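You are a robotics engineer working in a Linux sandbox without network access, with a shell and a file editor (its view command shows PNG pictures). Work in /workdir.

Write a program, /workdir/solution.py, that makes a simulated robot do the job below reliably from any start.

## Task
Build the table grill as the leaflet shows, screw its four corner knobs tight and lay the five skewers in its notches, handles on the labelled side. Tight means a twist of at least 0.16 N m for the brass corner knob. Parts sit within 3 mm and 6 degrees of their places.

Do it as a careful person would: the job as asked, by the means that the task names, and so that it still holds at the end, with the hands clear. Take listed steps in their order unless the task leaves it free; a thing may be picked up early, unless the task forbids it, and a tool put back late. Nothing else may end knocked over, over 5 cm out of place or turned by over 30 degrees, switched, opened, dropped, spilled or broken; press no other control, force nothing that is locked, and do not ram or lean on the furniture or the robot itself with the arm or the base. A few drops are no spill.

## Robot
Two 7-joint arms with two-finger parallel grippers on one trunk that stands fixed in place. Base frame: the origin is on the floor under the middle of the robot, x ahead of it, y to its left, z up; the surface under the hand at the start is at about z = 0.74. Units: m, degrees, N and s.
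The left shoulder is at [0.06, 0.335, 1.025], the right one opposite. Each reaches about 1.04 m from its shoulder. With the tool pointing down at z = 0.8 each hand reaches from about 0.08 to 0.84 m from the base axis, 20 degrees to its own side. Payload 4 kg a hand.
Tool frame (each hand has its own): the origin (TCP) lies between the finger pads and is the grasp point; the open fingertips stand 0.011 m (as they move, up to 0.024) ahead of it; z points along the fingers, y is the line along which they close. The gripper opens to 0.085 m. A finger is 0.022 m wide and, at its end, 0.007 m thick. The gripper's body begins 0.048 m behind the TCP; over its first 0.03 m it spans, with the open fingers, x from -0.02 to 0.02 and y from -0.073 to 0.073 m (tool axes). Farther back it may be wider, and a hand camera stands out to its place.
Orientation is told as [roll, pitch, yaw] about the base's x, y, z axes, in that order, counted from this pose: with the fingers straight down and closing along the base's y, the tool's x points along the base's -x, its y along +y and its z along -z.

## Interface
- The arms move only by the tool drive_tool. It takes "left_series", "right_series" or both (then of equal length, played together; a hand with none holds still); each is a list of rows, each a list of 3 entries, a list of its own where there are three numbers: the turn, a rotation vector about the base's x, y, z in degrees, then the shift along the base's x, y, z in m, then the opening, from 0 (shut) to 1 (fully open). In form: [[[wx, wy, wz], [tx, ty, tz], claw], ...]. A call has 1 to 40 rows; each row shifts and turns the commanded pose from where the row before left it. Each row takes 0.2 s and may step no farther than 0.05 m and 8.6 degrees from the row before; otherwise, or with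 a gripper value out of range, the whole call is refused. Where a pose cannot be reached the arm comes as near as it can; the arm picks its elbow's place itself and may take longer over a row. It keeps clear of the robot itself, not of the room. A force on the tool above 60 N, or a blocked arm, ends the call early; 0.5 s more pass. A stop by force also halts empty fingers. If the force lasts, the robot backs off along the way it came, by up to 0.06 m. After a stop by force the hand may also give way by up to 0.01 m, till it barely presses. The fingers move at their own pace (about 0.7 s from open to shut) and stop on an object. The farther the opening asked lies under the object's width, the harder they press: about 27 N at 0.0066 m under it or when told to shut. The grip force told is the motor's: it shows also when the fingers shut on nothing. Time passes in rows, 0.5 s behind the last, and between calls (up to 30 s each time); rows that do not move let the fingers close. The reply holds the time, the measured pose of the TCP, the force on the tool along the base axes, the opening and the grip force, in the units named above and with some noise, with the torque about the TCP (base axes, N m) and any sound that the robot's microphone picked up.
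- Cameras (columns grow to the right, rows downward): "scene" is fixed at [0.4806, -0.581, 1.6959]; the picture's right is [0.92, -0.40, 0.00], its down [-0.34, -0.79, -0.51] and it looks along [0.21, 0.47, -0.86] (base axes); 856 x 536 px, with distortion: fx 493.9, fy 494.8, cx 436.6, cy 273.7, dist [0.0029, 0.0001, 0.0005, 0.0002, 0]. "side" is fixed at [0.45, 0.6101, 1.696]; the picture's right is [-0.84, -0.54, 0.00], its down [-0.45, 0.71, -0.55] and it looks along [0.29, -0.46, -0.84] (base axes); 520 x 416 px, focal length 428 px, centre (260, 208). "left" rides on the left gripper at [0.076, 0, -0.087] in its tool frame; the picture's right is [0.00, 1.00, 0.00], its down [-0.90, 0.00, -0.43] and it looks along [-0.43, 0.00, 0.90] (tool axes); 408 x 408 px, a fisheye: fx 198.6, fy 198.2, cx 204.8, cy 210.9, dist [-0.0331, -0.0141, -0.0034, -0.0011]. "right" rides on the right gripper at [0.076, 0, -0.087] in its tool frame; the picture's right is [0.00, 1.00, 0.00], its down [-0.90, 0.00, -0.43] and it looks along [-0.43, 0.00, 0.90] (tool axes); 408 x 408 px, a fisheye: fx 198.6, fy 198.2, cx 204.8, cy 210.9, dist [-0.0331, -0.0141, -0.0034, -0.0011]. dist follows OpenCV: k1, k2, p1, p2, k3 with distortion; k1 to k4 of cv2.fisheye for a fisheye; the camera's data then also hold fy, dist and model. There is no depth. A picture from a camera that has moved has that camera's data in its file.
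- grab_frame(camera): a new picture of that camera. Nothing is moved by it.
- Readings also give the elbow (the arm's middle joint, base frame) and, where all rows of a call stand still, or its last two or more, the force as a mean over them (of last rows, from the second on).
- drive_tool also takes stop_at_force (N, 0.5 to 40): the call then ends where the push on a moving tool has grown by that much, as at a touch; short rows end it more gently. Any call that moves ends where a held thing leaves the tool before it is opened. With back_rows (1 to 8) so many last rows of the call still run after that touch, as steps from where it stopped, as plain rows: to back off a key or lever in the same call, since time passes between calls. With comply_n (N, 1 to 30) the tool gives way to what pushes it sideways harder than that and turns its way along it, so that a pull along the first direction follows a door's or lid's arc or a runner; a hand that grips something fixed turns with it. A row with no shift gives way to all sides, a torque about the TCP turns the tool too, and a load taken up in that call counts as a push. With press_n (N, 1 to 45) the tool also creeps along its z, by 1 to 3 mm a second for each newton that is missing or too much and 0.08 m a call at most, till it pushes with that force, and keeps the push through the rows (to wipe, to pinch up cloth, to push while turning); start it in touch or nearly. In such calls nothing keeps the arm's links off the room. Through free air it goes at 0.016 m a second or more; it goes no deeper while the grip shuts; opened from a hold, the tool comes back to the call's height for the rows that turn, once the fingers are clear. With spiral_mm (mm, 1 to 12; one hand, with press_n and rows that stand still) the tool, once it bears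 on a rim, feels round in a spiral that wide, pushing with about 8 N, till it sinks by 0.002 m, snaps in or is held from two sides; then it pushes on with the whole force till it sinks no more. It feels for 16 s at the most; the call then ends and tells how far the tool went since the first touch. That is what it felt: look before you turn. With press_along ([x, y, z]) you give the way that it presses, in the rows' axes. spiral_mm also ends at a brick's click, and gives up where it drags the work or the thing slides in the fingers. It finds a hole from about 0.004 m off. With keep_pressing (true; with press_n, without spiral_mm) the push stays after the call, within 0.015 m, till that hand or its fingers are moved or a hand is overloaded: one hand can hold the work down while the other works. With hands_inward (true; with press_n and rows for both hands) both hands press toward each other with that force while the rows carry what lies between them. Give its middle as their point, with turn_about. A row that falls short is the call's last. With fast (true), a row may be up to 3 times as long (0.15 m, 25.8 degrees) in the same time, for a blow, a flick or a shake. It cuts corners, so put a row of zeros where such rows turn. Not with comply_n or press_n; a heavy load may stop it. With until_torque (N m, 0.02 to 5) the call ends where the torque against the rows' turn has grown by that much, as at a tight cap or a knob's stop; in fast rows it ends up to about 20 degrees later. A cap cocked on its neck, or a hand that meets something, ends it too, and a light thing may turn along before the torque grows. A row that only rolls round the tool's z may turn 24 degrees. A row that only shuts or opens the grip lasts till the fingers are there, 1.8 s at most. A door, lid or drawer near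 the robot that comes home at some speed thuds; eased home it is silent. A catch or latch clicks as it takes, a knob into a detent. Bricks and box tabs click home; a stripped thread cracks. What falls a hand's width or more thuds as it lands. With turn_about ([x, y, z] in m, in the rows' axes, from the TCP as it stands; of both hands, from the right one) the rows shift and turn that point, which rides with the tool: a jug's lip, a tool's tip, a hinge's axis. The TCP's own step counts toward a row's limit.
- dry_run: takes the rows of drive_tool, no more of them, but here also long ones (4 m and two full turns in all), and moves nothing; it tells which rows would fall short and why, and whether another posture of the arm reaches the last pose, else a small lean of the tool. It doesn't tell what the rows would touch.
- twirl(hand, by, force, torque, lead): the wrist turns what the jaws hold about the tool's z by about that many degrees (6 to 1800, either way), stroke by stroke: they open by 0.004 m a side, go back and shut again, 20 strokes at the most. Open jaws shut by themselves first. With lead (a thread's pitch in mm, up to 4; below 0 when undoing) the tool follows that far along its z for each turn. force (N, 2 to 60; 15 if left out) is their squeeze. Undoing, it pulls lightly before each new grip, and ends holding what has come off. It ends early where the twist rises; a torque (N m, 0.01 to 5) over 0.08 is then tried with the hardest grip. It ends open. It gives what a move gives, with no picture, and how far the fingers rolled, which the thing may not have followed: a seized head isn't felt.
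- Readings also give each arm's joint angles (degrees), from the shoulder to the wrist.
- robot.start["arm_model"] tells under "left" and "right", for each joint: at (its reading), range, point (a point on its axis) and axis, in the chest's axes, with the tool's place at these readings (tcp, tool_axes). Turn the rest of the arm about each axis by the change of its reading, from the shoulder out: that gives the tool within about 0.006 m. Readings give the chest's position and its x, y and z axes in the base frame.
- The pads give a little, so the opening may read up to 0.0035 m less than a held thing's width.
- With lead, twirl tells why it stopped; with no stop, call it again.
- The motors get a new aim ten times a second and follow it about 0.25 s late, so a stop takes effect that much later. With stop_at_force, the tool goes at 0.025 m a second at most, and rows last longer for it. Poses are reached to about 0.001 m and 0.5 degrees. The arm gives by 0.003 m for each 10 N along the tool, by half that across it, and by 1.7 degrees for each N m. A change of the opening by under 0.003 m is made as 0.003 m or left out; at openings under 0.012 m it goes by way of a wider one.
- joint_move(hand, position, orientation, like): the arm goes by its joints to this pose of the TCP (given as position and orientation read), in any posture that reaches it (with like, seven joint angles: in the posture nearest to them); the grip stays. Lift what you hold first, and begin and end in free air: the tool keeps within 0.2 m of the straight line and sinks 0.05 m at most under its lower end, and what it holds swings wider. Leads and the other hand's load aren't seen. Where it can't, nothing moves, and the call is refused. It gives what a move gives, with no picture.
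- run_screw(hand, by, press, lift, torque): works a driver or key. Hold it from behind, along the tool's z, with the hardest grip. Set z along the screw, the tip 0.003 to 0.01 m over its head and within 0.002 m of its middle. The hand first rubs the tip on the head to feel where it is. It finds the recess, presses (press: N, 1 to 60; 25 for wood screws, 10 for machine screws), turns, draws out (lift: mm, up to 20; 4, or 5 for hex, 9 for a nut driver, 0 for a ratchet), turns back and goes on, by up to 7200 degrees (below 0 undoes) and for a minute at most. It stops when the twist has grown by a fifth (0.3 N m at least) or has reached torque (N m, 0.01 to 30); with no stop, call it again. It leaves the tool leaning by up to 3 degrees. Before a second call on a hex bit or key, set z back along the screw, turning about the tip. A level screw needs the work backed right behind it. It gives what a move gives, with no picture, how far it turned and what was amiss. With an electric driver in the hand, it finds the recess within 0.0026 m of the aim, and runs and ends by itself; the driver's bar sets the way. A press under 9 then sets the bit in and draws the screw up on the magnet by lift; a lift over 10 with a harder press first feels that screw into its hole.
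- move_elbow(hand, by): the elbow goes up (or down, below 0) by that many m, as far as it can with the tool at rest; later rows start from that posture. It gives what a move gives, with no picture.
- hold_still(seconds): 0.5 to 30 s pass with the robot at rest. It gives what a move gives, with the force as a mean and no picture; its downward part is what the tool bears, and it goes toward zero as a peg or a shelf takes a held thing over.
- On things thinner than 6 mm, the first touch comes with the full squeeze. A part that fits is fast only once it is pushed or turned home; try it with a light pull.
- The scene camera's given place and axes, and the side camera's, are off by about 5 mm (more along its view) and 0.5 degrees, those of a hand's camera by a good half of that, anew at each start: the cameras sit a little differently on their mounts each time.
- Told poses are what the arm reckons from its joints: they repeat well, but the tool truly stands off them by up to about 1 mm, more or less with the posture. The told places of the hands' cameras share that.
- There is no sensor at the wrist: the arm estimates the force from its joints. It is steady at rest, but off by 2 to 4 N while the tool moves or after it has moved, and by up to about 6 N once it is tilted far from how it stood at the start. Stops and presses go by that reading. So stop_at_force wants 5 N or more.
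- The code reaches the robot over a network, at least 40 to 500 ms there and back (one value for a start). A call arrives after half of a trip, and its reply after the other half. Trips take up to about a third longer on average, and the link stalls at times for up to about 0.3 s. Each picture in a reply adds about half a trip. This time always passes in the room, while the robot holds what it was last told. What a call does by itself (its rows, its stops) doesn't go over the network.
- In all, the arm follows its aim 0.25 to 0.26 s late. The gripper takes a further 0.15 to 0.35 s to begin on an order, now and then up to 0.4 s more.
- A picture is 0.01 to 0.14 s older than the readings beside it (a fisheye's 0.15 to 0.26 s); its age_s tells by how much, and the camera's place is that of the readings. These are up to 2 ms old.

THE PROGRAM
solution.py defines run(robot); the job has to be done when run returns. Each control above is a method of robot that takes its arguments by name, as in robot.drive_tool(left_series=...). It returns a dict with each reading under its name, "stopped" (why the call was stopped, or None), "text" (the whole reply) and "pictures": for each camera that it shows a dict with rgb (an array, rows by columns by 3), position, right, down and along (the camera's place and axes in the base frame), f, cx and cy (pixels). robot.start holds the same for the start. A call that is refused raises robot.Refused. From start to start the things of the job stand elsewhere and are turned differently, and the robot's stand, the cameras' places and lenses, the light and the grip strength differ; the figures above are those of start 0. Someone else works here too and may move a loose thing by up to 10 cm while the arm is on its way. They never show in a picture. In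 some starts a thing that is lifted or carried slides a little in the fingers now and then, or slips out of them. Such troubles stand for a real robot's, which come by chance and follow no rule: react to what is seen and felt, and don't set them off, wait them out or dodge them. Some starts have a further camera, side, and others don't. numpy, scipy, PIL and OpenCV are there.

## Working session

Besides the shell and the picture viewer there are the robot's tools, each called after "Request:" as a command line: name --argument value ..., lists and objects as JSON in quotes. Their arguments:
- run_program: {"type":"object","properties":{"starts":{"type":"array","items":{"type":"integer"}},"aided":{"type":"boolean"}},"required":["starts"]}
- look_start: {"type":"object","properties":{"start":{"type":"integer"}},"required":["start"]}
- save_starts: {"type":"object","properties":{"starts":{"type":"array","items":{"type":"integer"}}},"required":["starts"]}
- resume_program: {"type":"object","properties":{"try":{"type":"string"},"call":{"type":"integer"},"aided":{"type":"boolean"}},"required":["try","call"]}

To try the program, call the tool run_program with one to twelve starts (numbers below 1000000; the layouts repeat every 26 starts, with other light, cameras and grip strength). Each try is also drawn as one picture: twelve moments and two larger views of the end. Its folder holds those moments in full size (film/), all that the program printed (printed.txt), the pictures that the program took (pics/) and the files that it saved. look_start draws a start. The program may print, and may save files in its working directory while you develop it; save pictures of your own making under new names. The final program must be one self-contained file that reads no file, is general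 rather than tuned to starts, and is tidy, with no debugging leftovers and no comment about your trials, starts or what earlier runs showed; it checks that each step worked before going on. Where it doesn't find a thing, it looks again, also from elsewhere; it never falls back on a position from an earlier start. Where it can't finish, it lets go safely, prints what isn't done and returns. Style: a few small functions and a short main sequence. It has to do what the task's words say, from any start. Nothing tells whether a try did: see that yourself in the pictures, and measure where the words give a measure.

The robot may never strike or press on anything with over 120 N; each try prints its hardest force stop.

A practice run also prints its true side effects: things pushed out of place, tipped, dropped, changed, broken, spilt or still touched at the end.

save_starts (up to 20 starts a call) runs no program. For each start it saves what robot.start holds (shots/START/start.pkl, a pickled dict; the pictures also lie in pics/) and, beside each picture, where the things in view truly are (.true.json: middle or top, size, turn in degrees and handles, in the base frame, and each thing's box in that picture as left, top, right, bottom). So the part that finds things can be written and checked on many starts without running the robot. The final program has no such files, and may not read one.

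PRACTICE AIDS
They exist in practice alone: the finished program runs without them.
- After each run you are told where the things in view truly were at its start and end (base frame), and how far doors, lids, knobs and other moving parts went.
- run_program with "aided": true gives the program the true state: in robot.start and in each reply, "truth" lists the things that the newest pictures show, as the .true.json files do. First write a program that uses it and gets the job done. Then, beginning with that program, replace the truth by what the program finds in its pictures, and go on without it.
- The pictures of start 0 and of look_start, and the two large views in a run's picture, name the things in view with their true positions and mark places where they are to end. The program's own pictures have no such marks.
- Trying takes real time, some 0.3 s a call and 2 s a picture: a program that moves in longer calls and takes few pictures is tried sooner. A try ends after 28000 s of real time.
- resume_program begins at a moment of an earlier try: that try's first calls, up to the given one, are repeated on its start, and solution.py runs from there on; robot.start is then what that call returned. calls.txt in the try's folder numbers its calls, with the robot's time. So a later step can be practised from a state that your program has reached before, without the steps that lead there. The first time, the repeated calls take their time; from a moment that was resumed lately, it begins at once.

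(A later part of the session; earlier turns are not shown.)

```bash
cd /workdir; ls; cat build.sh; wc -l src/*.py dev/*.py; cat src/a_geometry.py src/b_parts.py
```

```text
build.sh
dev
pics
runs
shots
solution.py
src
start0
tmp
#!/bin/bash
# ./build.sh dev [flags]  |  ./build.sh final
cd /workdir
if [ "$1" = final ]; then cat src/[a-z]_*.py | grep -v '#dev$' > solution.py
else (cat src/[a-z]_*.py dev/notes.py; echo "SKIP_TWIRL=False"; shift; for a in "$@"; do echo "$a"; done) > solution.py; fi
python3 -c "import ast;ast.parse(open('solution.py').read())"; python3 -m pyflakes solution.py 2>/dev/null | head
   181 src/a_geometry.py
   332 src/b_parts.py
   315 src/c_vision.py
   174 src/d_arms.py
   193 src/e_shop.py
    62 src/f_plan.py
   251 src/g_skills.py
    49 dev/base.py
    23 dev/data.py
    36 dev/e1.py
    25 dev/e10.py
    24 dev/e11.py
    55 dev/e2.py
    22 dev/e3.py
    35 dev/e4.py
    19 dev/e5.py
    31 dev/e6.py
    22 dev/e7.py
    33 dev/e8.py
    22 dev/e9.py
    21 dev/hand.py
   161 dev/motion.py
    36 dev/notes.py
    43 dev/offline.py
    63 dev/vw.py
     6 dev/vw2.py
    30 dev/x.py
  2264 total
"""Builds the table grill: grates, long walls, end walls, corner knobs, skewers.

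The hand cameras find every part by fitting its model to their pictures. A planner picks the hand and the grasp,
with a regrasp on the table or a hand-over where one grasp won't do. Every step is checked and redone if need be.
Lengths are in metres and angles in degrees, except in the part drawings, which are in millimetres.
"""
import collections
import functools
import itertools

import cv2
import numpy as np
from scipy.ndimage import map_coordinates
from scipy.spatial.transform import Rotation

cv2.setNumThreads(1)
X, Y, Z = np.eye(3)
MM = 0.001
TABLE = 0.74
PLUS_MINUS = (1, -1)


class Trouble(Exception):
    """A step did not work out; the job goes on from a fresh look."""


class Slip(Trouble):
    """A part is no longer in the hand."""


class Gone(Trouble):
    """A thing is not where it was last seen."""

    def __str__(self):
        return f"the {self.args[0].kind.name} is not where it was"


# ---------------------------------------------------------------- geometry

def vec(*values):
    return np.array(values, float)


def norm(v):
    return np.sqrt(dot(v, v))


def dot(a, b):
    return np.einsum("...i,...i", a, b)


def unit(v):
    return v / (norm(v)[..., None] + 1e-12)


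def sin(degrees):
    return np.sin(np.radians(degrees))


def cos(degrees):
    return np.cos(np.radians(degrees))


def angle(a, b):
    return np.degrees(np.arctan2(norm(np.cross(a, b)), dot(a, b)))


def turn(axis, degrees=1.0):
    spin = np.asarray(axis, float) * np.radians(degrees)[..., None]
    return Rotation.from_rotvec(spin.reshape(-1, 3)).as_matrix().reshape(spin.shape + (3,))


def rotvec(R):
    return Rotation.from_matrix(R).as_rotvec(degrees=True)


def grid(*axes):
    return np.array(list(itertools.product(*axes)), float)


class Pose:
    """A rigid frame with origin p and rotation R, or an array of such frames."""

    def __init__(self, p=(0, 0, 0), R=np.eye(3)):
        p, R = np.asarray(p, float), np.asarray(R, float)
        shape = np.broadcast_shapes(p.shape[:-1], R.shape[:-2])
        self.p, self.R = np.broadcast_to(p, shape + (3,)), np.broadcast_to(R, shape + (3, 3))
        self.x, self.y, self.z = np.moveaxis(self.R, -1, 0)

    @staticmethod
    def join(poses):
        return Pose(np.vstack([a.p.reshape(-1, 3) for a in poses]), np.vstack([a.R.reshape(-1, 3, 3) for a in poses]))

    def __len__(self):
        return len(self.p)

    def __getitem__(self, index):
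        return Pose(self.p[index], self.R[index])

    def __matmul__(self, other):
        if isinstance(other, Pose):
            return Pose(self.p + (self.R @ other.p[..., None])[..., 0], self.R @ other.R)
        other = np.asarray(other)
        return other @ np.swapaxes(self.R, -1, -2) + (self.p if other.ndim == 1 else self.p[..., None, :])

    def __iter__(self):
        return (self[i] for i in range(len(self)))

    def __add__(self, shift):
        return Pose(self.p + shift, self.R)

    def inv(self):
        back = np.swapaxes(self.R, -1, -2)
        return Pose(-(back @ self.p[..., None])[..., 0], back)

    def back(self, distance):
        return self + self.z * -np.asarray(distance)[..., None]

    def nudged(self, twist):
        """Shifted and turned along its own axes by a vector of three millimetres and three degrees."""
        return self @ Pose(twist[..., :3] * MM, turn(twist[..., 3:]))

    def twist_to(self, other):
        step = self.inv() @ other
        return np.concatenate([step.p / MM, rotvec(step.R)], axis=-1)


def spun(axis, degrees, about=(0, 0, 0)):
    return Pose(about) @ Pose(R=turn(axis, degrees)) @ Pose(-np.asarray(about))


class Solids:
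    """Boxes, given by their frames and half sizes, and rounded off by a radius; a ball is a box of no size."""

    def __init__(self, frames, half, radius=0.0):
        self.frames, self.half, self.radius = frames, half, np.broadcast_to(radius, len(half))

    @staticmethod
    def drawn(ranges):
        """From rows of x, y and z ranges in millimetres."""
        ranges = np.array(ranges, float) * MM
        return Solids(Pose(ranges.mean(2)), np.ptp(ranges, axis=2) / 2)

    @staticmethod
    def of_balls(balls):
        return Solids(Pose(balls[:, :3]), 0 * balls[:, :3], balls[:, 3])

    @staticmethod
    def join(groups):
        return Solids(Pose.join([g.frames for g in groups]), np.vstack([g.half for g in groups]),
                      np.concatenate([g.radius for g in groups]))

    def __getitem__(self, index):
        return Solids(self.frames[index], self.half[index], self.radius[index])

    def at(self, pose):
        return Solids(pose @ self.frames, self.half, self.radius)

    def local(self, points):
        return (np.reshape(points, (1, -1, 3)) - self.frames.p[:, None]) @ self.frames.R

    def distances(self, points):
        excess = np.abs(self.local(points)) - self.half[:, None]
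        return norm(np.maximum(excess, 0)) + np.minimum(excess.max(-1), 0) - self.radius[:, None]

    def gaps(self, pose, balls):
        """The gap between each box nearby and a set of balls at a pose."""
        centres = pose @ balls[:, :3]
        near = self[self.distances(centres.mean(0))[:, 0] < norm(centres - centres.mean(0)).max() + 0.08]
        return (near.distances(centres) - balls[:, 3]).min(1)

    def clearance(self, poses, balls):
        return np.array([self.gaps(pose, balls).min(initial=0.05) for pose in poses])

    def hide(self, points, eye):
        """Which points are out of sight from the eye."""
        start = self.local(points)
        way = self.local(eye) - start + 1e-12
        reach = (self.half + 0.8 * self.radius[:, None] - 1e-5)[:, None] / np.abs(way)
        enter, leave = (-start / way - reach).max(-1), (-start / way + reach).min(-1)
        return ((leave > np.maximum(enter, 0)) & (enter < 1)).any(0)


# ---------------------------------------------------------------- the hand

MOUNT = Pose((0.0763, 0, -0.0866), np.array([[0, 1, 0], [-0.9028, 0, -0.43], [-0.43, 0, 0.9028]]).T)
OPEN = 0.085
RELEASE = 0.012


def tip_reach(gap):
    """How far the fingertips stand ahead of the TCP at this opening."""
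    return np.sqrt(0.0575 ** 2 - (gap / 2 - 0.0055) ** 2) - 0.033


@functools.lru_cache(None)
def hand_balls(gap):
    """Rows of x, y, z and radius in the tool frame that fill the fingers, the wrist and the camera."""
    g, tip = gap / 2, tip_reach(gap)
    bend = np.arctan2(tip + 0.033, g - 0.0055) - 0.992
    knee = vec(0.0306 + 0.0317 * np.cos(bend), -0.0835 + 0.0317 * np.sin(bend))
    heel, joint, root = vec(g + 0.0257, tip - 0.051), vec(g + 0.0077, tip - 0.0445), vec(0.0132, -0.0775)
    finger = [(x, g + 0.004, tip - z, 0.004) for x in (-0.0075, 0, 0.0075) for z in (0.004, 0.010, 0.017)]
    finger += [(x, g + 0.007, tip - 0.028, 0.007) for x in (-0.005, 0.005)]
    finger += [(x, *(heel + t * (knee - heel)), 0.009) for x in (-0.006, 0.006) for t in (0, 0.33, 0.67, 1)]
    finger += [(x, *(joint + t * (root - joint)), 0.008) for x in (-0.012, 0, 0.012) for t in (0, 0.25, 0.5, 0.75)]
    finger += [(0, 0.035, -0.088, 0.018)]
    wrist = [(0, 0, -0.103, 0.038), (0, 0, -0.125, 0.04)] + [(0, 0, -z, 0.048) for z in np.arange(0.16, 0.33, 0.03)]
    camera = [(0.05, 0, -0.115, 0.016), (0.08, 0, -0.097, 0.022), (-0.045, 0, -0.11, 0.02)]
    camera += [(0.06, y, -0.16, 0.028) for y in (-0.025, 0, 0.025)]
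    return np.array(finger + [(x, -y, z, r) for x, y, z, r in finger] + wrist + camera)


def tool_frame(p, z, y):
    return Pose(p, np.stack([np.cross(y, z), y, z], -1))


Grasp = collections.namedtuple("Grasp", "pick hold width opening cost")


def pinches(x, depth, width, leans, cost=0.0, frame=Pose(), play=0.018):
    """Grasps from above that close along a frame's y, with the fingertips' lower corner at a height in millimetres."""
    grasps = []
    for lean, side, flip in grid(leans, PLUS_MINUS, PLUS_MINUS)[2 * (leans[0] == 0):]:
        z = vec(side * sin(lean), 0, -cos(lean))
        tip = vec(x + 6 * z[0], 0, depth + 11 * sin(lean)) * MM
        hold = frame @ tool_frame(tip - z * tip_reach(width), z, flip * Y)
        grasps.append(Grasp(hold, hold, width, width + play, cost + (lean / 35) ** 2))
    return grasps


def slanted_pinches(grasps, slants, depth=0.014):
    """The same for a plate's top edge with the fingers at a slant to the plate, which swings into line in them."""
    slanted = []
    for grasp, slant in itertools.product(grasps, slants):
        swing, room = spun(X, slant, 0.07 * Z), depth * np.tan(np.radians(slant))
        pick = swing @ grasp.hold + swing.y * -room / 2
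        slanted.append(grasp._replace(pick=pick, opening=round(abs(room) + 0.016, 3), cost=grasp.cost + (slant / 50) ** 2))
    return slanted


# ---------------------------------------------------------------- the parts

# Red minus green, green minus blue and brightness, with the table as white: the mean and the spread of each.
COLOURS = {
    "table": ((0.00, -0.01, 0.95), (0.025, 0.025, 0.17)),
    "steel": ((0.05, 0.07, 0.80), (0.025, 0.025, 0.30)),
    "iron": ((0.02, -0.01, 0.48), (0.030, 0.030, 0.17)),
    "red": ((0.58, 0.03, 0.50), (0.110, 0.045, 0.30)),
    "wood": ((0.22, 0.20, 0.80), (0.050, 0.050, 0.25)),
    "handle": ((0.18, 0.06, 0.50), (0.050, 0.040, 0.14)),
    "brass": ((0.16, 0.42, 0.90), (0.090, 0.085, 0.40)),
}
LAYER = {name: i for i, name in enumerate([*COLOURS, "brown", "not red", "dark", "along", "askew", "open"])}


def span(half, middle=0.0):
    return middle - half, middle + half


def box_patches(ranges, colour, step):
    """Rows of place, normal times area and colour layer that cover the faces of a box."""
    ranges, rows = np.array(ranges, float), []
    sizes = np.ptp(ranges, axis=1)
    ticks = [np.linspace(lo + 1, hi - 1, int(np.ceil((hi - lo) / step))) for lo, hi in ranges]
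    for axis, side in itertools.product(range(3), (0, 1)):
        points = grid(*[ranges[i, side:side + 1] if i == axis else ticks[i] for i in range(3)])
        area = sizes.prod() / sizes[axis] / len(points) * (2 * side - 1) * np.eye(3)[axis]
        rows += [(*point, *area, LAYER[colour]) for point in points]
    return rows


def turned_patches(profile, colour, frame=Pose(), count=12, weight=1.0):
    """The same for a profile of (radius, height) corners that is turned about a frame's z."""
    rows = []
    for (r0, z0), (r1, z1) in zip(profile, profile[1:]):
        rings = int(np.ceil(np.hypot(r1 - r0, z1 - z0) / 5))
        for i in range(rings):
            r, z = vec(r0, z0) + (i + 0.5) / rings * vec(r1 - r0, z1 - z0)
            area = vec(z1 - z0, 0, r0 - r1) * 2 * np.pi * r / rings / count * weight
            for R in turn(Z, (np.arange(count) + 0.4 * len(rows) / count) * 360 / count):
                rows.append((*(frame @ (R @ vec(r, 0, z))), *(frame.R @ R @ area), LAYER[colour]))
    return rows


def strokes(start, end, step):
    """Rows of place and direction times length along a line that shows in pictures."""
    start, end = vec(*start), vec(*end)
    count = int(np.ceil(norm(end - start) / step))
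    return [(*(start + (i + 0.5) / count * (end - start)), *(end - start) / count) for i in range(count)]


def sharp_edges(solids, step):
    """Points on the outer edges of touching boxes, each with the normals of its two faces."""
    rows = []
    for middle, half in zip(solids.frames.p, solids.half):
        for axis, s, t in itertools.product(np.eye(3), PLUS_MINUS, PLUS_MINUS):
            a, b = s * np.roll(axis, 1), t * np.roll(axis, 2)
            for along in np.linspace(-1, 1, int(2 * half @ axis / step) + 2)[1:-1]:
                rows.append((middle + half * (along * axis + a + b), a, b))
    points, a, b = np.moveaxis(np.array(rows), 1, 0)
    filled = sum(solids.distances(points + 1e-4 * (s * a + t * b)).min(0) < 0 for s, t in grid(PLUS_MINUS, PLUS_MINUS))
    return np.array(rows)[filled % 2 == 1]


def pan_drawing():
    boxes = [(span(61.25), span(120), (19.5, 21)), (span(61.25), span(2), (19.5, 40))]
    for s in PLUS_MINUS:
        boxes += [(span(3.25, 64.5 * s), span(133), (19.5, 40)), (span(67.75), span(6.5, 126.5 * s), (19.5, 40)),
                  (span(3.5, 57.8 * s), span(120), (19.5, 33.5))]
    for sx, sy in grid(PLUS_MINUS, PLUS_MINUS):
        boxes.append((span(4.45, 65 * sx), span(4.45, 130 * sy), (0, 110.5)))
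        for lip in (-3, 3):
            boxes.append((span(1.45, 65 * sx + lip), span(3.2, 122.4 * sy), (40, 110.5)))
            boxes.append((span(3.2, 57.4 * sx), span(1.45, 130 * sy + lip), (40, 110.5)))
    return boxes


class Kind:
    """What is known of one sort of part. Its origin is the middle of its underside, z is up."""
    name = ""
    boxes = ()
    edge_boxes = ()          # boxes whose edges give the precise pose
    channel = vec(1, 1, 1) / 3
    outline_only = False
    patches = ()
    marks = ()               # patches that tell the twins apart
    lines = ()
    line_width = 0.0         # what a millimetre of line is worth in square millimetres of colour
    colour = ""              # the colour to look for, and where it lies on the part
    spot = (0, 0, 0)
    spot_size = 20
    least_share, sure_share = 0.25, 0.5
    mimics = ()              # other colours that the cover may show
    cover = None             # balls that cover it in a picture
    homes = ()               # where it is kept, in the bench's frame
    loose = True
    heights = (0,)
    tilts = (0,)             # turns about x in which the part may lie
    yaws = range(0, 360, 15)
    spread = (8, 8, 8, 8, 8, 8)
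    twins = Pose(R=[np.eye(3)])     # poses that look much alike
    same = Pose(R=[np.eye(3)])      # poses that are just as good
    grasps = ()
    seats = ()               # its places in the grill, in the pan's frame
    hover = 0.02             # how far above its place it is lined up
    rests = Pose(R=[np.eye(3)])     # how it may be put down on the table
    slide = (3, 0.5, 3, 0.5, 3, 0.5)   # how far off it may sit in the fingers, in the tool's axes
    turn_matters = (1, 1, 1)
    watched = False          # whether the other hand's camera has to watch it being lined up

    def __init__(self):
        self.solids = Solids.drawn(self.boxes)
        if self.edge_boxes:
            self.edge_solids = Solids.drawn(self.edge_boxes)
            self.edges = sharp_edges(self.edge_solids, 0.004)
        self.patches, self.marks, lines = np.array(self.patches), np.array(self.marks), np.reshape(self.lines, (-1, 6))
        self.line_points, self.line_steps, self.spot = lines[:, :3] * MM, lines[:, 3:], vec(*self.spot) * MM
        areas = norm(self.patches[:, 3:6])
        self.mean_size = areas.sum() / 4 + 0.6 * self.line_width * norm(self.line_steps).sum()
        self.cover = MM * (np.c_[self.patches[:, :3], 0.7 * np.sqrt(areas) + 1] if self.cover is None else self.cover)
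        self.corners = np.vstack([c + h * grid(*[PLUS_MINUS] * 3) for c, h in zip(self.solids.frames.p, self.solids.half)])
        self.spread, self.slide = vec(*self.spread), vec(*self.slide)
        self.landmarks = self.patches[np.linspace(0, len(self.patches) - 1, 12).astype(int), :3] * MM + MM * Z
        self.hull = np.array([(*MM * vec(*row[:3]), 0.002) for box in self.boxes * bool(self.grasps) for row in box_patches(box, "red", 16)])
        body = hand_balls(0.02)[hand_balls(0.02)[:, 2] < -0.05]
        self.grasps = [g for g in self.grasps if self.solids.gaps(g.hold, body).min(initial=1) > 0.003]
        if self.grasps:
            self.picks, self.holds = (Pose.join([g[i] for g in self.grasps]) for i in (0, 1))


class Pan(Kind):
    name = "pan"
    edge_boxes = pan_drawing()
    boxes = edge_boxes + [(span(3, 65 * s), span(3, 130 * t), (110, 122)) for s, t in grid(PLUS_MINUS, PLUS_MINUS)]
    patches = box_patches((span(68), span(133), (20, 38)), "steel", 20)
    lines = [row for x in (-67.7, -61.2, 61.2, 67.7) for row in strokes((x, -120, 40), (x, 120, 40), 20)] + [
        row for y in (-133, -120, 0, 120, 133) for row in strokes((-55, y, 40), (55, y, 40), 20)]
    line_width = 15
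    colour, spot, spot_size, heights = "steel", (0, 0, 30), 110, (30,)
    mimics, cover = ("handle", "iron"), grid((-65, 65), (-130, 130), range(5, 115, 8), [8])
    yaws = range(-90, 90, 10)
    spread = (12, 12, 0, 0, 0, 5)


class Grate(Kind):
    name = "grate"
    fin = (span(19.5), span(6), (6, 28))
    boxes = [fin, (span(60), span(57.5), (0, 6))]
    edge_boxes = [fin] + [(span(4.25, 55.75 * s), span(57.5), (0, 6)) for s in PLUS_MINUS] + [
        (span(52), span(3.8, 13.42 * i), (0, 6)) for i in range(-4, 5)]
    patches = box_patches(boxes[1], "iron", 12)
    lines = [row for y in np.arange(-57.5, 58, 11.5) for row in strokes((-50, y, 6), (50, y, 6), 20)] + [
        row for x in (-60, 60) for row in strokes((x, -57, 6), (x, 57, 6), 12)]
    line_width = 12
    colour, spot, spot_size, heights = "iron", (0, 0, 6), 90, (6, 40)
    yaws = range(0, 180, 10)
    spread = (8, 8, 5, 5, 5, 5)
    same = spun(Z, (0, 180))
    grasps = pinches(0, 9, 0.012, range(0, 51, 10)) + pinches(0, 9, 0.039, range(0, 41, 10), 1, spun(Z, 90))
    seats = [Pose((0, y, 0.0335)) for y in (-0.061, 0.061)]


def outline(half):
    corners = [(-half, 0, 0), (half, 0, 0), (half, 0, 70), (-half, 0, 70)]
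    return [row for i in range(4) for row in strokes(corners[i - 1], corners[i], 10)]


class Wall(Kind):
    line_width = 10
    channel = vec(1, -1, 0)
    outline_only = True
    colour, spot, spot_size, heights = "red", (0, 0, 35), 40, (5, 20, 40, 75)
    twins = spun((X, X, Y, Z), (0, 180, 180, 180), (0, 0, 0.035))
    spread = (10, 10, 10, 12, 6, 6)
    hover, watched, slide = 0.097, True, (4, 0.3, 4, 0.3, 4, 0.3)


class LongWall(Wall):
    name = "long wall"
    boxes = [(span(124.5), span(1), (0, 70))]
    edge_boxes = [(span(124.5), span(1), (0, 62))] + [(span(17.5, x), span(1), (62, 70)) for x in (-66, -22, 22, 66)] + [
        (span(16, 108.5 * s), span(1), (62, 70)) for s in PLUS_MINUS]
    marks = [(x + shift, 1.1 * s, 66, 0, s, 0, LAYER[colour]) for x, s in grid(range(-88, 89, 44), PLUS_MINUS)
             for shift, colour in ((-11, "red"), (-1, "not red"), (1, "not red"), (11, "red"))]
    patches = box_patches(boxes[0], "red", 14)
    lines = outline(124.5)
    homes = [Pose((-0.035, y, 0.003)) for y in (0.21, 0.262)]
    tilts, yaws = range(-90, 91, 30), range(0, 180, 10)
    same = spun(Z, (0, 180))
    grasps = [g for x in (0, -22, 22) for g in pinches(x, 46, 0.002, range(0, 56, 11), abs(x) / 30)]
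    grasps += slanted_pinches(pinches(0, 56, 0.002, range(0, 46, 15), 1), (-60, -40, -20, 20, 40, 60))
    seats = [Pose((x, 0, 0.04), turn(Z, 90)) for x in (0.065, -0.065)]


class EndWall(Wall):
    """Its handle is on the side of -y."""
    name = "end wall"
    edge_boxes = [(span(59.5), span(1), (0, 70))]
    boxes = edge_boxes + [(span(34), span(6.5, -22), span(6.5, 48)), (span(34), (-22, -1), span(2, 48))]
    patches = box_patches(boxes[0], "red", 10)
    marks = turned_patches([(6, -29), (6, 29)], "brown", Pose((0, -22, 48), turn(Y, 90)), 8)
    lines = outline(59.5)
    homes = [Pose((-0.15, y, 0.003), turn(Z, -90)) for y in (-0.08, 0.08)]
    tilts, yaws = range(-90, 91, 22), range(0, 180, 10)
    grasps = [g for x in (0, -18, 18) for g in pinches(x, 55, 0.002, range(0, 46, 15), abs(x) / 20)]
    grasps = slanted_pinches(grasps, (-60, -45, -30, -15, 0, 20, 40, 60))
    seats = [Pose((0, -0.13, 0.04)), Pose((0, 0.13, 0.04), turn(Z, 180))]
    rests = spun(X, [58], -0.001 * Y) + 0.001 * Z


class Knob(Kind):
    name = "knob"
    boxes = [(span(12), span(12), (0, 23.5))]
    patches = turned_patches([(4, 0), (11, 0), (12, 8), (12, 21), (6, 23), (0, 23.5)], "brass", count=14)
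    colour, spot, spot_size, heights = "brass", (0, 0, 12), 16, (12, 32, 55, 85, 122)
    yaws = (0,)
    spread = (4, 4, 4, 0, 0, 0)
    same = spun(Z, range(0, 360, 20))
    grasps = pinches(0, 5, 0.024, range(0, 33, 8), play=0.014)
    seats = [Pose((0.065 * sx, 0.13 * sy, 0.1165)) for sx, sy in grid(PLUS_MINUS, PLUS_MINUS)]
    hover, slide, turn_matters = 0.015, (2, 0.3, 0.3, 0, 0, 0), (1, 1, 0)


class Skewer(Kind):
    """Its origin is on its axis, and x points to its tip."""
    name = "skewer"
    boxes = [((-121.5, -64), span(6.5), span(6.5)), ((-64, 121.5), span(3), span(1))]
    axis = spun(Y, 90)
    patches = turned_patches([(0, -121.5), (5, -121.5), (6.5, -117), (6.5, -71), (5, -67.5)], "handle", axis, 8)
    patches += turned_patches([(4, -67), (4, -64.5)], "brass", axis, 8)
    lines = [row for y in (-2.7, 2.7) for row in strokes((-60, y, 0), (110, y, 0), 8)]
    line_width = 3
    homes = [Pose((-0.005, -0.212 - 0.044 * i, 0.02)) for i in range(5)]
    colour, spot, spot_size, heights = "handle", (-95, 0, 0), 14, (7, 20, 50, 100)
    yaws = range(0, 360, 3)
    spread = (5, 2, 3, 0, 1.5, 1.5)
    same = spun(X, (0, 180))
    grasps = [g for x in (-82, -95, -108) for g in pinches(x, -4.5, 0.013, range(0, 37, 12), (-82 - x) / 40, play=0.014)]
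    seats = [Pose((-0.0207, 0.044 * i, 0.1005)) for i in (2, 1, 0, -1, -2)]
    rests = spun(Y, [1.7]) + 0.0045 * Z
    watched, slide, turn_matters = True, (2, 0.3, 1, 0, 2, 0.5), (0, 1, 1)


class Bench(Kind):
    """The table with the stands, the racks and the skewer board that are fixed to it."""
    name = "bench"
    wood = [(span(12, -150), span(40, 80 * s), (0, 19)) for s in PLUS_MINUS]
    wood += [(span(60, -35), span(12, y), (0, 19)) for y in (210, 262)] + [((-115, 105), (-405, -195), (0, 3))]
    wood += [(span(6, x), (-405, -195), (0, 18)) for x in (-50, 70)]
    boxes = [((-235, 465), span(610), (-50, 0))] + wood
    patches = [row for box in wood[:5] for row in box_patches(box, "wood", 14) if row[5] > 0]
    loose, colour, spread = False, "wood", (10, 10, 0, 0, 0, 1)


class Leaflet(Kind):
    """Its y runs up its face from the middle of its lower edge."""
    name = "leaflet"
    boxes = [(span(210), (0, 320), (-300, 0))]
    patches = [(x + u, y + v, 0, 0, 0, 500, LAYER["dark"]) for x, y in ((51, 62), (153, 68), (-153, 195), (51, 210))
               for u, v in grid((-25, 0, 25), (-9, 9))]
    lines = [row for y in (0, 143) for row in strokes((-210, y, 0), (210, y, 0), 15)] + [
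        row for x in (-210, -102, 0, 102, 210) for row in strokes((x, 0, 0), (x, 143, 0), 15)]
    line_width = 15
    loose, colour = False, "dark"
    mimics, cover = ("handle", "iron", "red", "brass"), grid(range(-190, 191, 20), range(40, 280, 20), [0], [16])
    upright = Pose(R=turn(Z, -90) @ turn(X, 60))
    spread = (10, 0, 8, 0, 3, 0)


PAN, GRATE, LONG_WALL, END_WALL, KNOB, SKEWER = Pan(), Grate(), LongWall(), EndWall(), Knob(), Skewer()
BENCH, LEAFLET = Bench(), Leaflet()
PARTS = (GRATE, LONG_WALL, END_WALL, KNOB, SKEWER)
```

```bash
cd /workdir; cat src/c_vision.py
```

```text
# ---------------------------------------------------------------- seeing

class View:
    """A picture of a hand's fisheye, with the layers of evidence that models are fitted to."""

    def __init__(self, picture, arm, others):
        self.rgb, self.arm = picture["rgb"], arm
        axes = np.transpose([picture["right"], picture["down"], picture["along"]])
        self.told = Pose(picture["position"], turn(rotvec(axes)))
        self.focal, self.centre = vec(picture["f"], picture["fy"]), vec(picture["cx"], picture["cy"])
        self.lens = [*picture["dist"][::-1], 1]
        self.size, self.correction, self.cache = len(self.rgb), Pose(), None
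        self.open = np.zeros(self.rgb.shape[:2], np.uint8)
        cv2.circle(self.open, self.centre.astype(int).tolist(), int(0.975 * picture["f"]), 1, -1)
        own = hand_balls(round(arm.gap, 3))
        own = own[(own[:, 0] < 0.04) & (own[:, 2] > -0.11)]
        self.blank(self.open, self.told @ MOUNT.inv() @ own[:, :3], own[:, 3] * 1.3 + 0.001)
        self.blank(self.open, others[:, :3], others[:, 3] * 1.2)

    @property
    def camera(self):
        return self.correction @ (self.told + self.arm.bias) @ self.arm.eye

    def pixels(self, q):
        """Where points that are given in the camera's frame show."""
        r = np.sqrt(q[..., 0] ** 2 + q[..., 1] ** 2) + 1e-9
        theta = np.minimum(np.arctan2(r, q[..., 2]), 1.5)
        return q[..., :2] * (theta * np.polyval(self.lens, theta * theta) / r)[..., None] * self.focal + self.centre

    def project(self, points):
        return self.pixels(self.camera.inv() @ points)

    def index(self, pixels):
        whole = np.clip(pixels + 0.5, 0, self.size - 1).astype(int)
        return whole[..., 1] * self.size + whole[..., 0]

    def sees(self, points):
        return self.open.take(self.index(self.project(points))) > 0

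    def blank(self, layer, centres, radii):
        q = self.camera.inv() @ centres
        for pixel, radius, depth in zip(self.pixels(q), self.focal[0] * radii / norm(q), unit(q)[:, 2]):
            if depth > 0.1:
                cv2.circle(layer, pixel.round().astype(int).tolist(), int(radius + 1), 0, -1)

    @property
    def layers(self):
        """For each colour how well the pixels have it, then how dark they are and which way their edges run."""
        if self.cache is None:
            rgb = cv2.GaussianBlur(self.rgb / self.arm.white, None, 0.6).astype(np.float32)
            scale = rgb.max(2) + 0.05
            features = np.dstack([(rgb[..., 0] - rgb[..., 1]) / scale, (rgb[..., 1] - rgb[..., 2]) / scale, rgb.mean(2)])
            odds = np.array([(1 + (((features - mean) / spread) ** 2).sum(2) / 8) ** -5 for mean, spread in COLOURS.values()])
            slopes = cv2.Sobel(np.log(rgb + 0.1), -1, 1, 0) + 1j * cv2.Sobel(np.log(rgb + 0.1), -1, 0, 1)
            edge = (slopes ** 2).mean(2) / ((np.abs(slopes) ** 2).mean(2) + 0.08)
            odds /= odds.sum(0)
            stack = [*(1.7 * odds - 0.7), 1.7 * (odds[LAYER["wood"]] + odds[LAYER["handle"]]) - 0.7]
            stack += [0.7 - 1.7 * odds[LAYER["red"]], np.clip(2 - 4 * features[..., 2], -1, 1)]
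            stack += [cv2.GaussianBlur(-part, None, 1.0) for part in (edge.real, edge.imag)] + [self.open]
            self.cache = (np.array(stack) * self.open * 127).astype(np.int8)
        return self.cache

    def unexplained(self, colour, things):
        """The layers, blank where these things may show that colour."""
        free = self.open.copy()
        for thing in things:
            if colour in (thing.kind.colour, *thing.kind.mimics):
                self.blank(free, thing.pose @ thing.kind.cover[:, :3], thing.kind.cover[:, 3])
        return self.layers * free.view(np.int8)

    def patches(self, patches, poses, layers):
        """For each pose and patch: how large it shows, how well it has its colour, and whether it is in the picture."""
        poses = self.camera.inv() @ poses
        q = poses @ (patches[:, :3] * MM)
        at = self.index(self.pixels(q))
        facing = np.maximum(-dot(unit(q), patches[:, 3:6] @ np.swapaxes(poses.R, -1, -2)), 0)
        return facing / 127, layers.take(at + patches[:, 6].astype(int) * self.size ** 2), layers[LAYER["open"]].take(at)

    def agreement(self, kind, poses, layers):
        """For each pose, how many square millimetres of the picture speak for it, and the most that could."""
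        facing, coloured, shown = self.patches(kind.patches, poses, layers)
        score, full, poses = dot(facing, coloured), dot(facing, shown), self.camera.inv() @ poses
        if kind.line_width:
            pixels = self.pixels(poses @ kind.line_points)
            way = unit(self.pixels(poses @ (kind.line_points + 1e-4 * kind.line_steps)) - pixels)
            at, length = self.index(pixels), kind.line_width * norm(kind.line_steps)
            runs = (layers[LAYER["along"]].take(at) * (way[..., 0] ** 2 - way[..., 1] ** 2)
                    + layers[LAYER["askew"]].take(at) * 2 * way[..., 0] * way[..., 1])
            score, full = score + runs @ length / 127, full + 0.6 * layers[LAYER["open"]].take(at) @ length / 127
        return score, full


class Edges:
    """A model's edge points in one view: how a twist moves them across themselves, and the picture's slope there."""
    steps = np.arange(-10, 10.01, 0.25)

    def __init__(self, view, kind, pose, solids):
        points, a, b = np.moveaxis(kind.edges, 1, 0)
        eye = pose.inv() @ view.camera.p
        keep = view.sees(pose @ points)
        if kind.outline_only:
            keep &= dot(eye - points, a) * dot(eye - points, b) < 0
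        keep[keep] = ~kind.edge_solids.hide(points[keep], eye)
        keep[keep] = ~solids.hide(pose @ points[keep], view.camera.p)
        points, way = points[keep], np.cross(a, b)[keep]
        pixels = view.project(pose @ points)
        along = unit(view.project(pose @ (points + 1e-4 * way)) - pixels)
        across = along[:, ::-1] * (1, -1)
        lines = pixels[:, None] + self.steps[:, None] * across[:, None]
        image = (view.rgb / view.arm.white) @ kind.channel
        profile = sum(map_coordinates(image, (lines + k * along[:, None]).T[::-1], order=1).T for k in (-1, 0, 1)) / 3
        self.slope = np.pad(np.abs(profile[:, 6:] - profile[:, :-6]), ((0, 0), (3, 3)))
        per_mm = np.stack([dot(view.project(pose @ (points + 1e-5 * e)) - pixels, across) * 100 for e in np.eye(3)], 1)
        self.moves = np.hstack([per_mm, np.cross(points, per_mm) * np.radians(1) / MM])
        swayed = pose.inv() @ view.camera.nudged(0.01 * np.eye(6)) @ view.camera.inv() @ pose
        self.sway = -Pose().twist_to(swayed).T * 100

    def fit(self, twists):
        """How much slope lies under the edges after each of these twists."""
        every = np.arange(0, len(self.slope), 1 + len(self.slope) // 300)
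        at = np.clip((twists @ self.moves[every].T - self.steps[0]) * 4 + 0.5, 0, len(self.steps) - 1).astype(int)
        return np.sqrt(np.minimum(self.slope[every], 0.3))[np.arange(len(every)), at].sum(-1)

    def pull(self, twist, wobble):
        """Normal equations for the twist onto the nearest edges, weakened by what the arm's reckoning may be off by."""
        before, peak, after = self.slope[:, :-2], self.slope[:, 1:-1], self.slope[:, 2:]
        miss = self.steps[1:-1] - (self.moves @ twist)[:, None]
        merit = (peak > after) * (peak >= before) * np.sqrt(peak) * np.exp(-miss ** 2 / 2)
        best = np.arange(len(merit)), merit.argmax(1)
        offset = self.steps[best[1] + 1] + (0.125 * (before - after) / (before + after - 2 * peak - 1e-9))[best].clip(-0.2, 0.2)
        weight = np.minimum(peak[best] / 0.12, 1) ** 2 * np.maximum(1 - (miss[best] / 1.6) ** 2, 0) ** 2
        H, b, A = self.moves.T * weight @ self.moves, self.moves.T @ (weight * offset), self.sway * wobble
        soften = np.linalg.inv(np.eye(6) + H @ A @ A.T)
        return soften @ H, soften @ b, weight.sum(), len(weight)


WOBBLE = vec(0.4, 0.4, 0.4, 0.08, 0.08, 0.08)


def consensus(edges, spread):
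    """The twist that puts most edge points on edges, by a search that narrows down on its best trials."""
    random = np.random.default_rng(0)
    best, scatter = np.zeros((1, 6)), np.diag(spread)
    for _ in range(8):
        trials = np.vstack([best, best[random.integers(len(best), size=400)] + random.normal(size=(400, len(scatter))) @ scatter])
        best = trials[np.argsort(-sum(e.fit(trials) for e in edges))[:12]]
        scatter = (best - best.mean(0)) * 0.2
    return best[0]


def fit_edges(kind, pose, views, solids, spread=vec(3, 3, 3, 2, 2, 2), wobble=WOBBLE):
    """The pose near the given one at which the edges match, and the share of the edges that were found."""
    start, stiffness = pose, np.diag(spread ** -2.0)
    for scale in (1, 0.3):
        edges = [Edges(view, kind, pose, solids) for view in views]
        twist = consensus(edges, spread * scale)
        for _ in range(4):
            H, b, found, count = map(sum, zip(*[e.pull(twist, wobble) for e in edges]))
            twist = np.linalg.solve(H + stiffness, b + stiffness @ pose.twist_to(start))
        pose = pose.nudged(twist)
    return pose, found / max(count, 30)


def calibrate(arm, pose, views, solids):
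    """Finds how an arm's camera sits on its mount, and gives the pan's pose as that arm reckons it."""
    stiffness = np.diag(vec(9, 9, 0.5, 0.05, 0.05, 3, 3, 3, 3, 0.3, 0.3, 0.3) ** -2)
    for scale in (4, 1.5, 0.5):
        prior = stiffness @ np.concatenate([pose.twist_to(levelled(pose)), arm.eye.twist_to(Pose())])
        edges = [Edges(view, PAN, pose, solids) for view in views]
        links = [np.hstack([np.eye(6), e.sway]) for e in edges]
        twists = [consensus([e], scale * vec(1, 1, 1, 0.1, 0.1, 0.25)) for e in edges]
        for _ in range(4):
            pulls = [e.pull(twist, WOBBLE) for e, twist in zip(edges, twists)]
            H, b = sum(A.T @ p[0] @ A for A, p in zip(links, pulls)), sum(A.T @ p[1] for A, p in zip(links, pulls))
            change = np.linalg.solve(H + stiffness, b + prior)
            twists = [A @ change for A in links]
        pose, arm.eye = pose.nudged(change[:6]), arm.eye.nudged(change[6:])
    return pose


def levelled(pose):
    return Pose((*pose.p[:2], TABLE), turn(Z, np.degrees(np.arctan2(pose.x[1], pose.x[0]))))


def table_colour(views):
    points = grid(np.arange(0.55, 1, 0.02), np.arange(-0.5, 0.5, 0.02), [TABLE])
    rgb = np.vstack([v.rgb.reshape(-1, 3)[v.index(v.project(points[v.sees(points)]))] for v in views]) + 1.0
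    tint = np.log(rgb / rgb.mean(1, keepdims=True))
    return np.median(rgb[norm(tint - np.median(tint, axis=0)) < 0.06], axis=0)


class Evidence:
    """Some views in which one kind of thing is looked for, leaving out what other things account for."""

    def __init__(self, kind, views, others):
        self.kind, self.views, self.solids = kind, views, solids_of(others)
        self.layers = {view: view.unexplained(kind.colour, others) for view in views}

    def focus(self, point, count=5):
        points = point + np.vstack([np.eye(2, 3), -np.eye(2, 3)]) * self.kind.spot_size * MM / 2
        hidden = {v: (~v.sees(points) | self.solids.hide(points, v.camera.p)).mean() for v in self.layers}
        self.views = sorted(hidden, key=lambda v: norm(v.camera.p - point) + hidden[v] / 2)[:count]
        return self

    def agreement(self, poses):
        score, full = map(sum, zip(*[view.agreement(self.kind, poses, self.layers[view]) for view in self.views]))
        height = (poses @ self.kind.corners)[..., 2].min(-1) - TABLE
        unlikely = 30 * np.maximum(-height, 0) + 8 * np.clip(height, 0, 0.003) + np.clip(height, 0, 0.08)
        return score - self.kind.loose * unlikely * full, full

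    def share(self, pose):
        score, full = self.agreement(pose)
        return score / (full + 0.1 * len(self.views) * self.kind.mean_size)

    def best_twin(self, pose):
        """Of the poses that have one outline, the one that bears the marks in their places and rests on something."""
        kind, merits = self.kind, []
        for twin in pose @ kind.twins:
            points, solids = twin @ (kind.marks[:, :3] * MM), Solids.join([self.solids, kind.edge_solids.at(twin)])
            merit = 0
            for view in self.views:
                facing, coloured, _ = view.patches(kind.marks, twin, view.layers)
                merit += (facing * coloured) @ ~solids.hide(points, view.camera.p) / norm(kind.marks[:, 3:6]).sum()
            gap = self.solids.distances(points).min()
            hovers = np.clip(gap, 0.003, 0.013) * (kind is END_WALL and abs(twin.z[2]) < 0.95)
            merits.append(merit + 100 * min(gap + 0.004, 0) - 40 * hovers + 0.1 * twin.z[2])
        return pose @ kind.twins[np.argmax(merits)]

    def sharpened(self, pose):
        if self.kind.edge_boxes and self.kind is not PAN:
            pose = fit_edges(self.kind, pose, self.views, self.solids, 0.5 * self.kind.spread)[0]
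        return self.best_twin(pose) if len(self.kind.marks) else pose

    def blobs(self, places, count):
        """The free points of a level grid, at the kind's heights, where most views show its colour."""
        kind, step = self.kind, norm(places[0, 1] - places[0, 0])
        points = np.array([places + Z * height * MM for height in kind.heights])
        votes = voters = 0
        for view, layers in self.layers.items():
            at, weight = view.index(view.project(points)), (0.35 / norm(points - view.camera.p)) ** 3
            votes, voters = votes + weight * layers[LAYER[kind.colour]].take(at), voters + weight * layers[LAYER["open"]].take(at)
        share = np.array([cv2.GaussianBlur(level, None, kind.spot_size * MM / step / 3) for level in votes / (voters + 127)])
        found = []
        while len(found) < count and share.max() > -0.3:
            point = points.reshape(-1, 3)[share.argmax()]
            share[norm((points - point)[..., :2]) < 0.012 + kind.spot_size * MM / 2] = -1
            if self.solids.distances(point).min(initial=0) > -0.01:
                found.append(point)
        return found

    def climb(self, starts, spread=None, rounds=16, about=None):
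        """A random search from the best of some starts, by twists along the axes of a frame on the thing."""
        random, about = np.random.default_rng(0), Pose(self.kind.spot) if about is None else about
        poses, scores = starts, self.agreement(starts)[0]
        for i in range(rounds):
            best = poses[np.argsort(-scores)[:max(1, 8 - i)]] @ about
            twists = random.normal(size=(len(best), 160 // len(best), 6)) * 0.85 ** i
            twists *= (random.random(twists.shape) < 0.6) * (np.arange(twists.shape[1]) > 0)[:, None]
            trials = best[:, None].nudged(twists * (self.kind.spread if spread is None else spread)) @ about.inv()
            scores = self.agreement(trials)[0]
            poses, scores = trials[np.arange(len(best)), scores.argmax(1)], scores.max(1)
        return poses[0]

    def search(self, blob):
        """The best pose of the kind around a blob."""
        kind = self.kind
        self.focus(blob)
        turns = Pose(R=[turn(Z, yaw) @ turn(X, tilt) for yaw in kind.yaws for tilt in kind.tilts])
        shifts = [0 * X] if kind.spot_size < 30 else grid((-0.02, 0, 0.02), (-0.02, 0, 0.02), [0])
        return self.climb(Pose.join([turns @ Pose(-kind.spot) + blob + shift for shift in shifts]))


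class Thing:
    def __init__(self, kind, pose):
        self.kind, self.pose = kind, pose
        self.seat = None     # the place in the grill that it has taken
        self.failures = 0

    @property
    def middle(self):
        return self.pose @ self.kind.spot

    @property
    def solids(self):
        return self.kind.solids.at(self.pose)


def solids_of(things):
    return Solids.join([Solids(Pose([-Z]), np.zeros((1, 3)))] + [thing.solids for thing in things])


def level_grid(frame, xs, ys, step=0.005):
    xs, ys = np.arange(*xs, step), np.arange(*ys, step)
    return (frame @ grid(xs, ys, [0])).reshape(len(xs), len(ys), 3)


def discover(kind, views, known, places, count, guesses=()):
    """Up to so many new things of a kind, the clearest first; guesses are poses that are tried before all others."""
    evidence, found, tried = Evidence(kind, views, known), [], []
    trials = [evidence.focus(pose @ kind.spot).climb(pose[None], 0.2 * kind.spread, 8) for pose in guesses]
    while len(found) < count:
        shares = [evidence.focus(pose @ kind.spot).share(pose) for pose in trials]
        if max(shares, default=0) < kind.sure_share:
            blobs = [b for b in evidence.blobs(places, count - len(found) + 2) if all(norm(b - old) > 0.01 for old in tried)]
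            tried, trials = tried + blobs, trials + [evidence.search(blob) for blob in blobs]
            shares = [evidence.focus(pose @ kind.spot).share(pose) for pose in trials]
        note(2, kind.name, np.sort(shares)[::-1][:6])  #dev
        if max(shares, default=0) < kind.least_share:
            break
        best = trials.pop(np.argmax(shares))
        found.append(Thing(kind, evidence.focus(best @ kind.spot).sharpened(best)))
        evidence = Evidence(kind, views, known + found)
    return found
```

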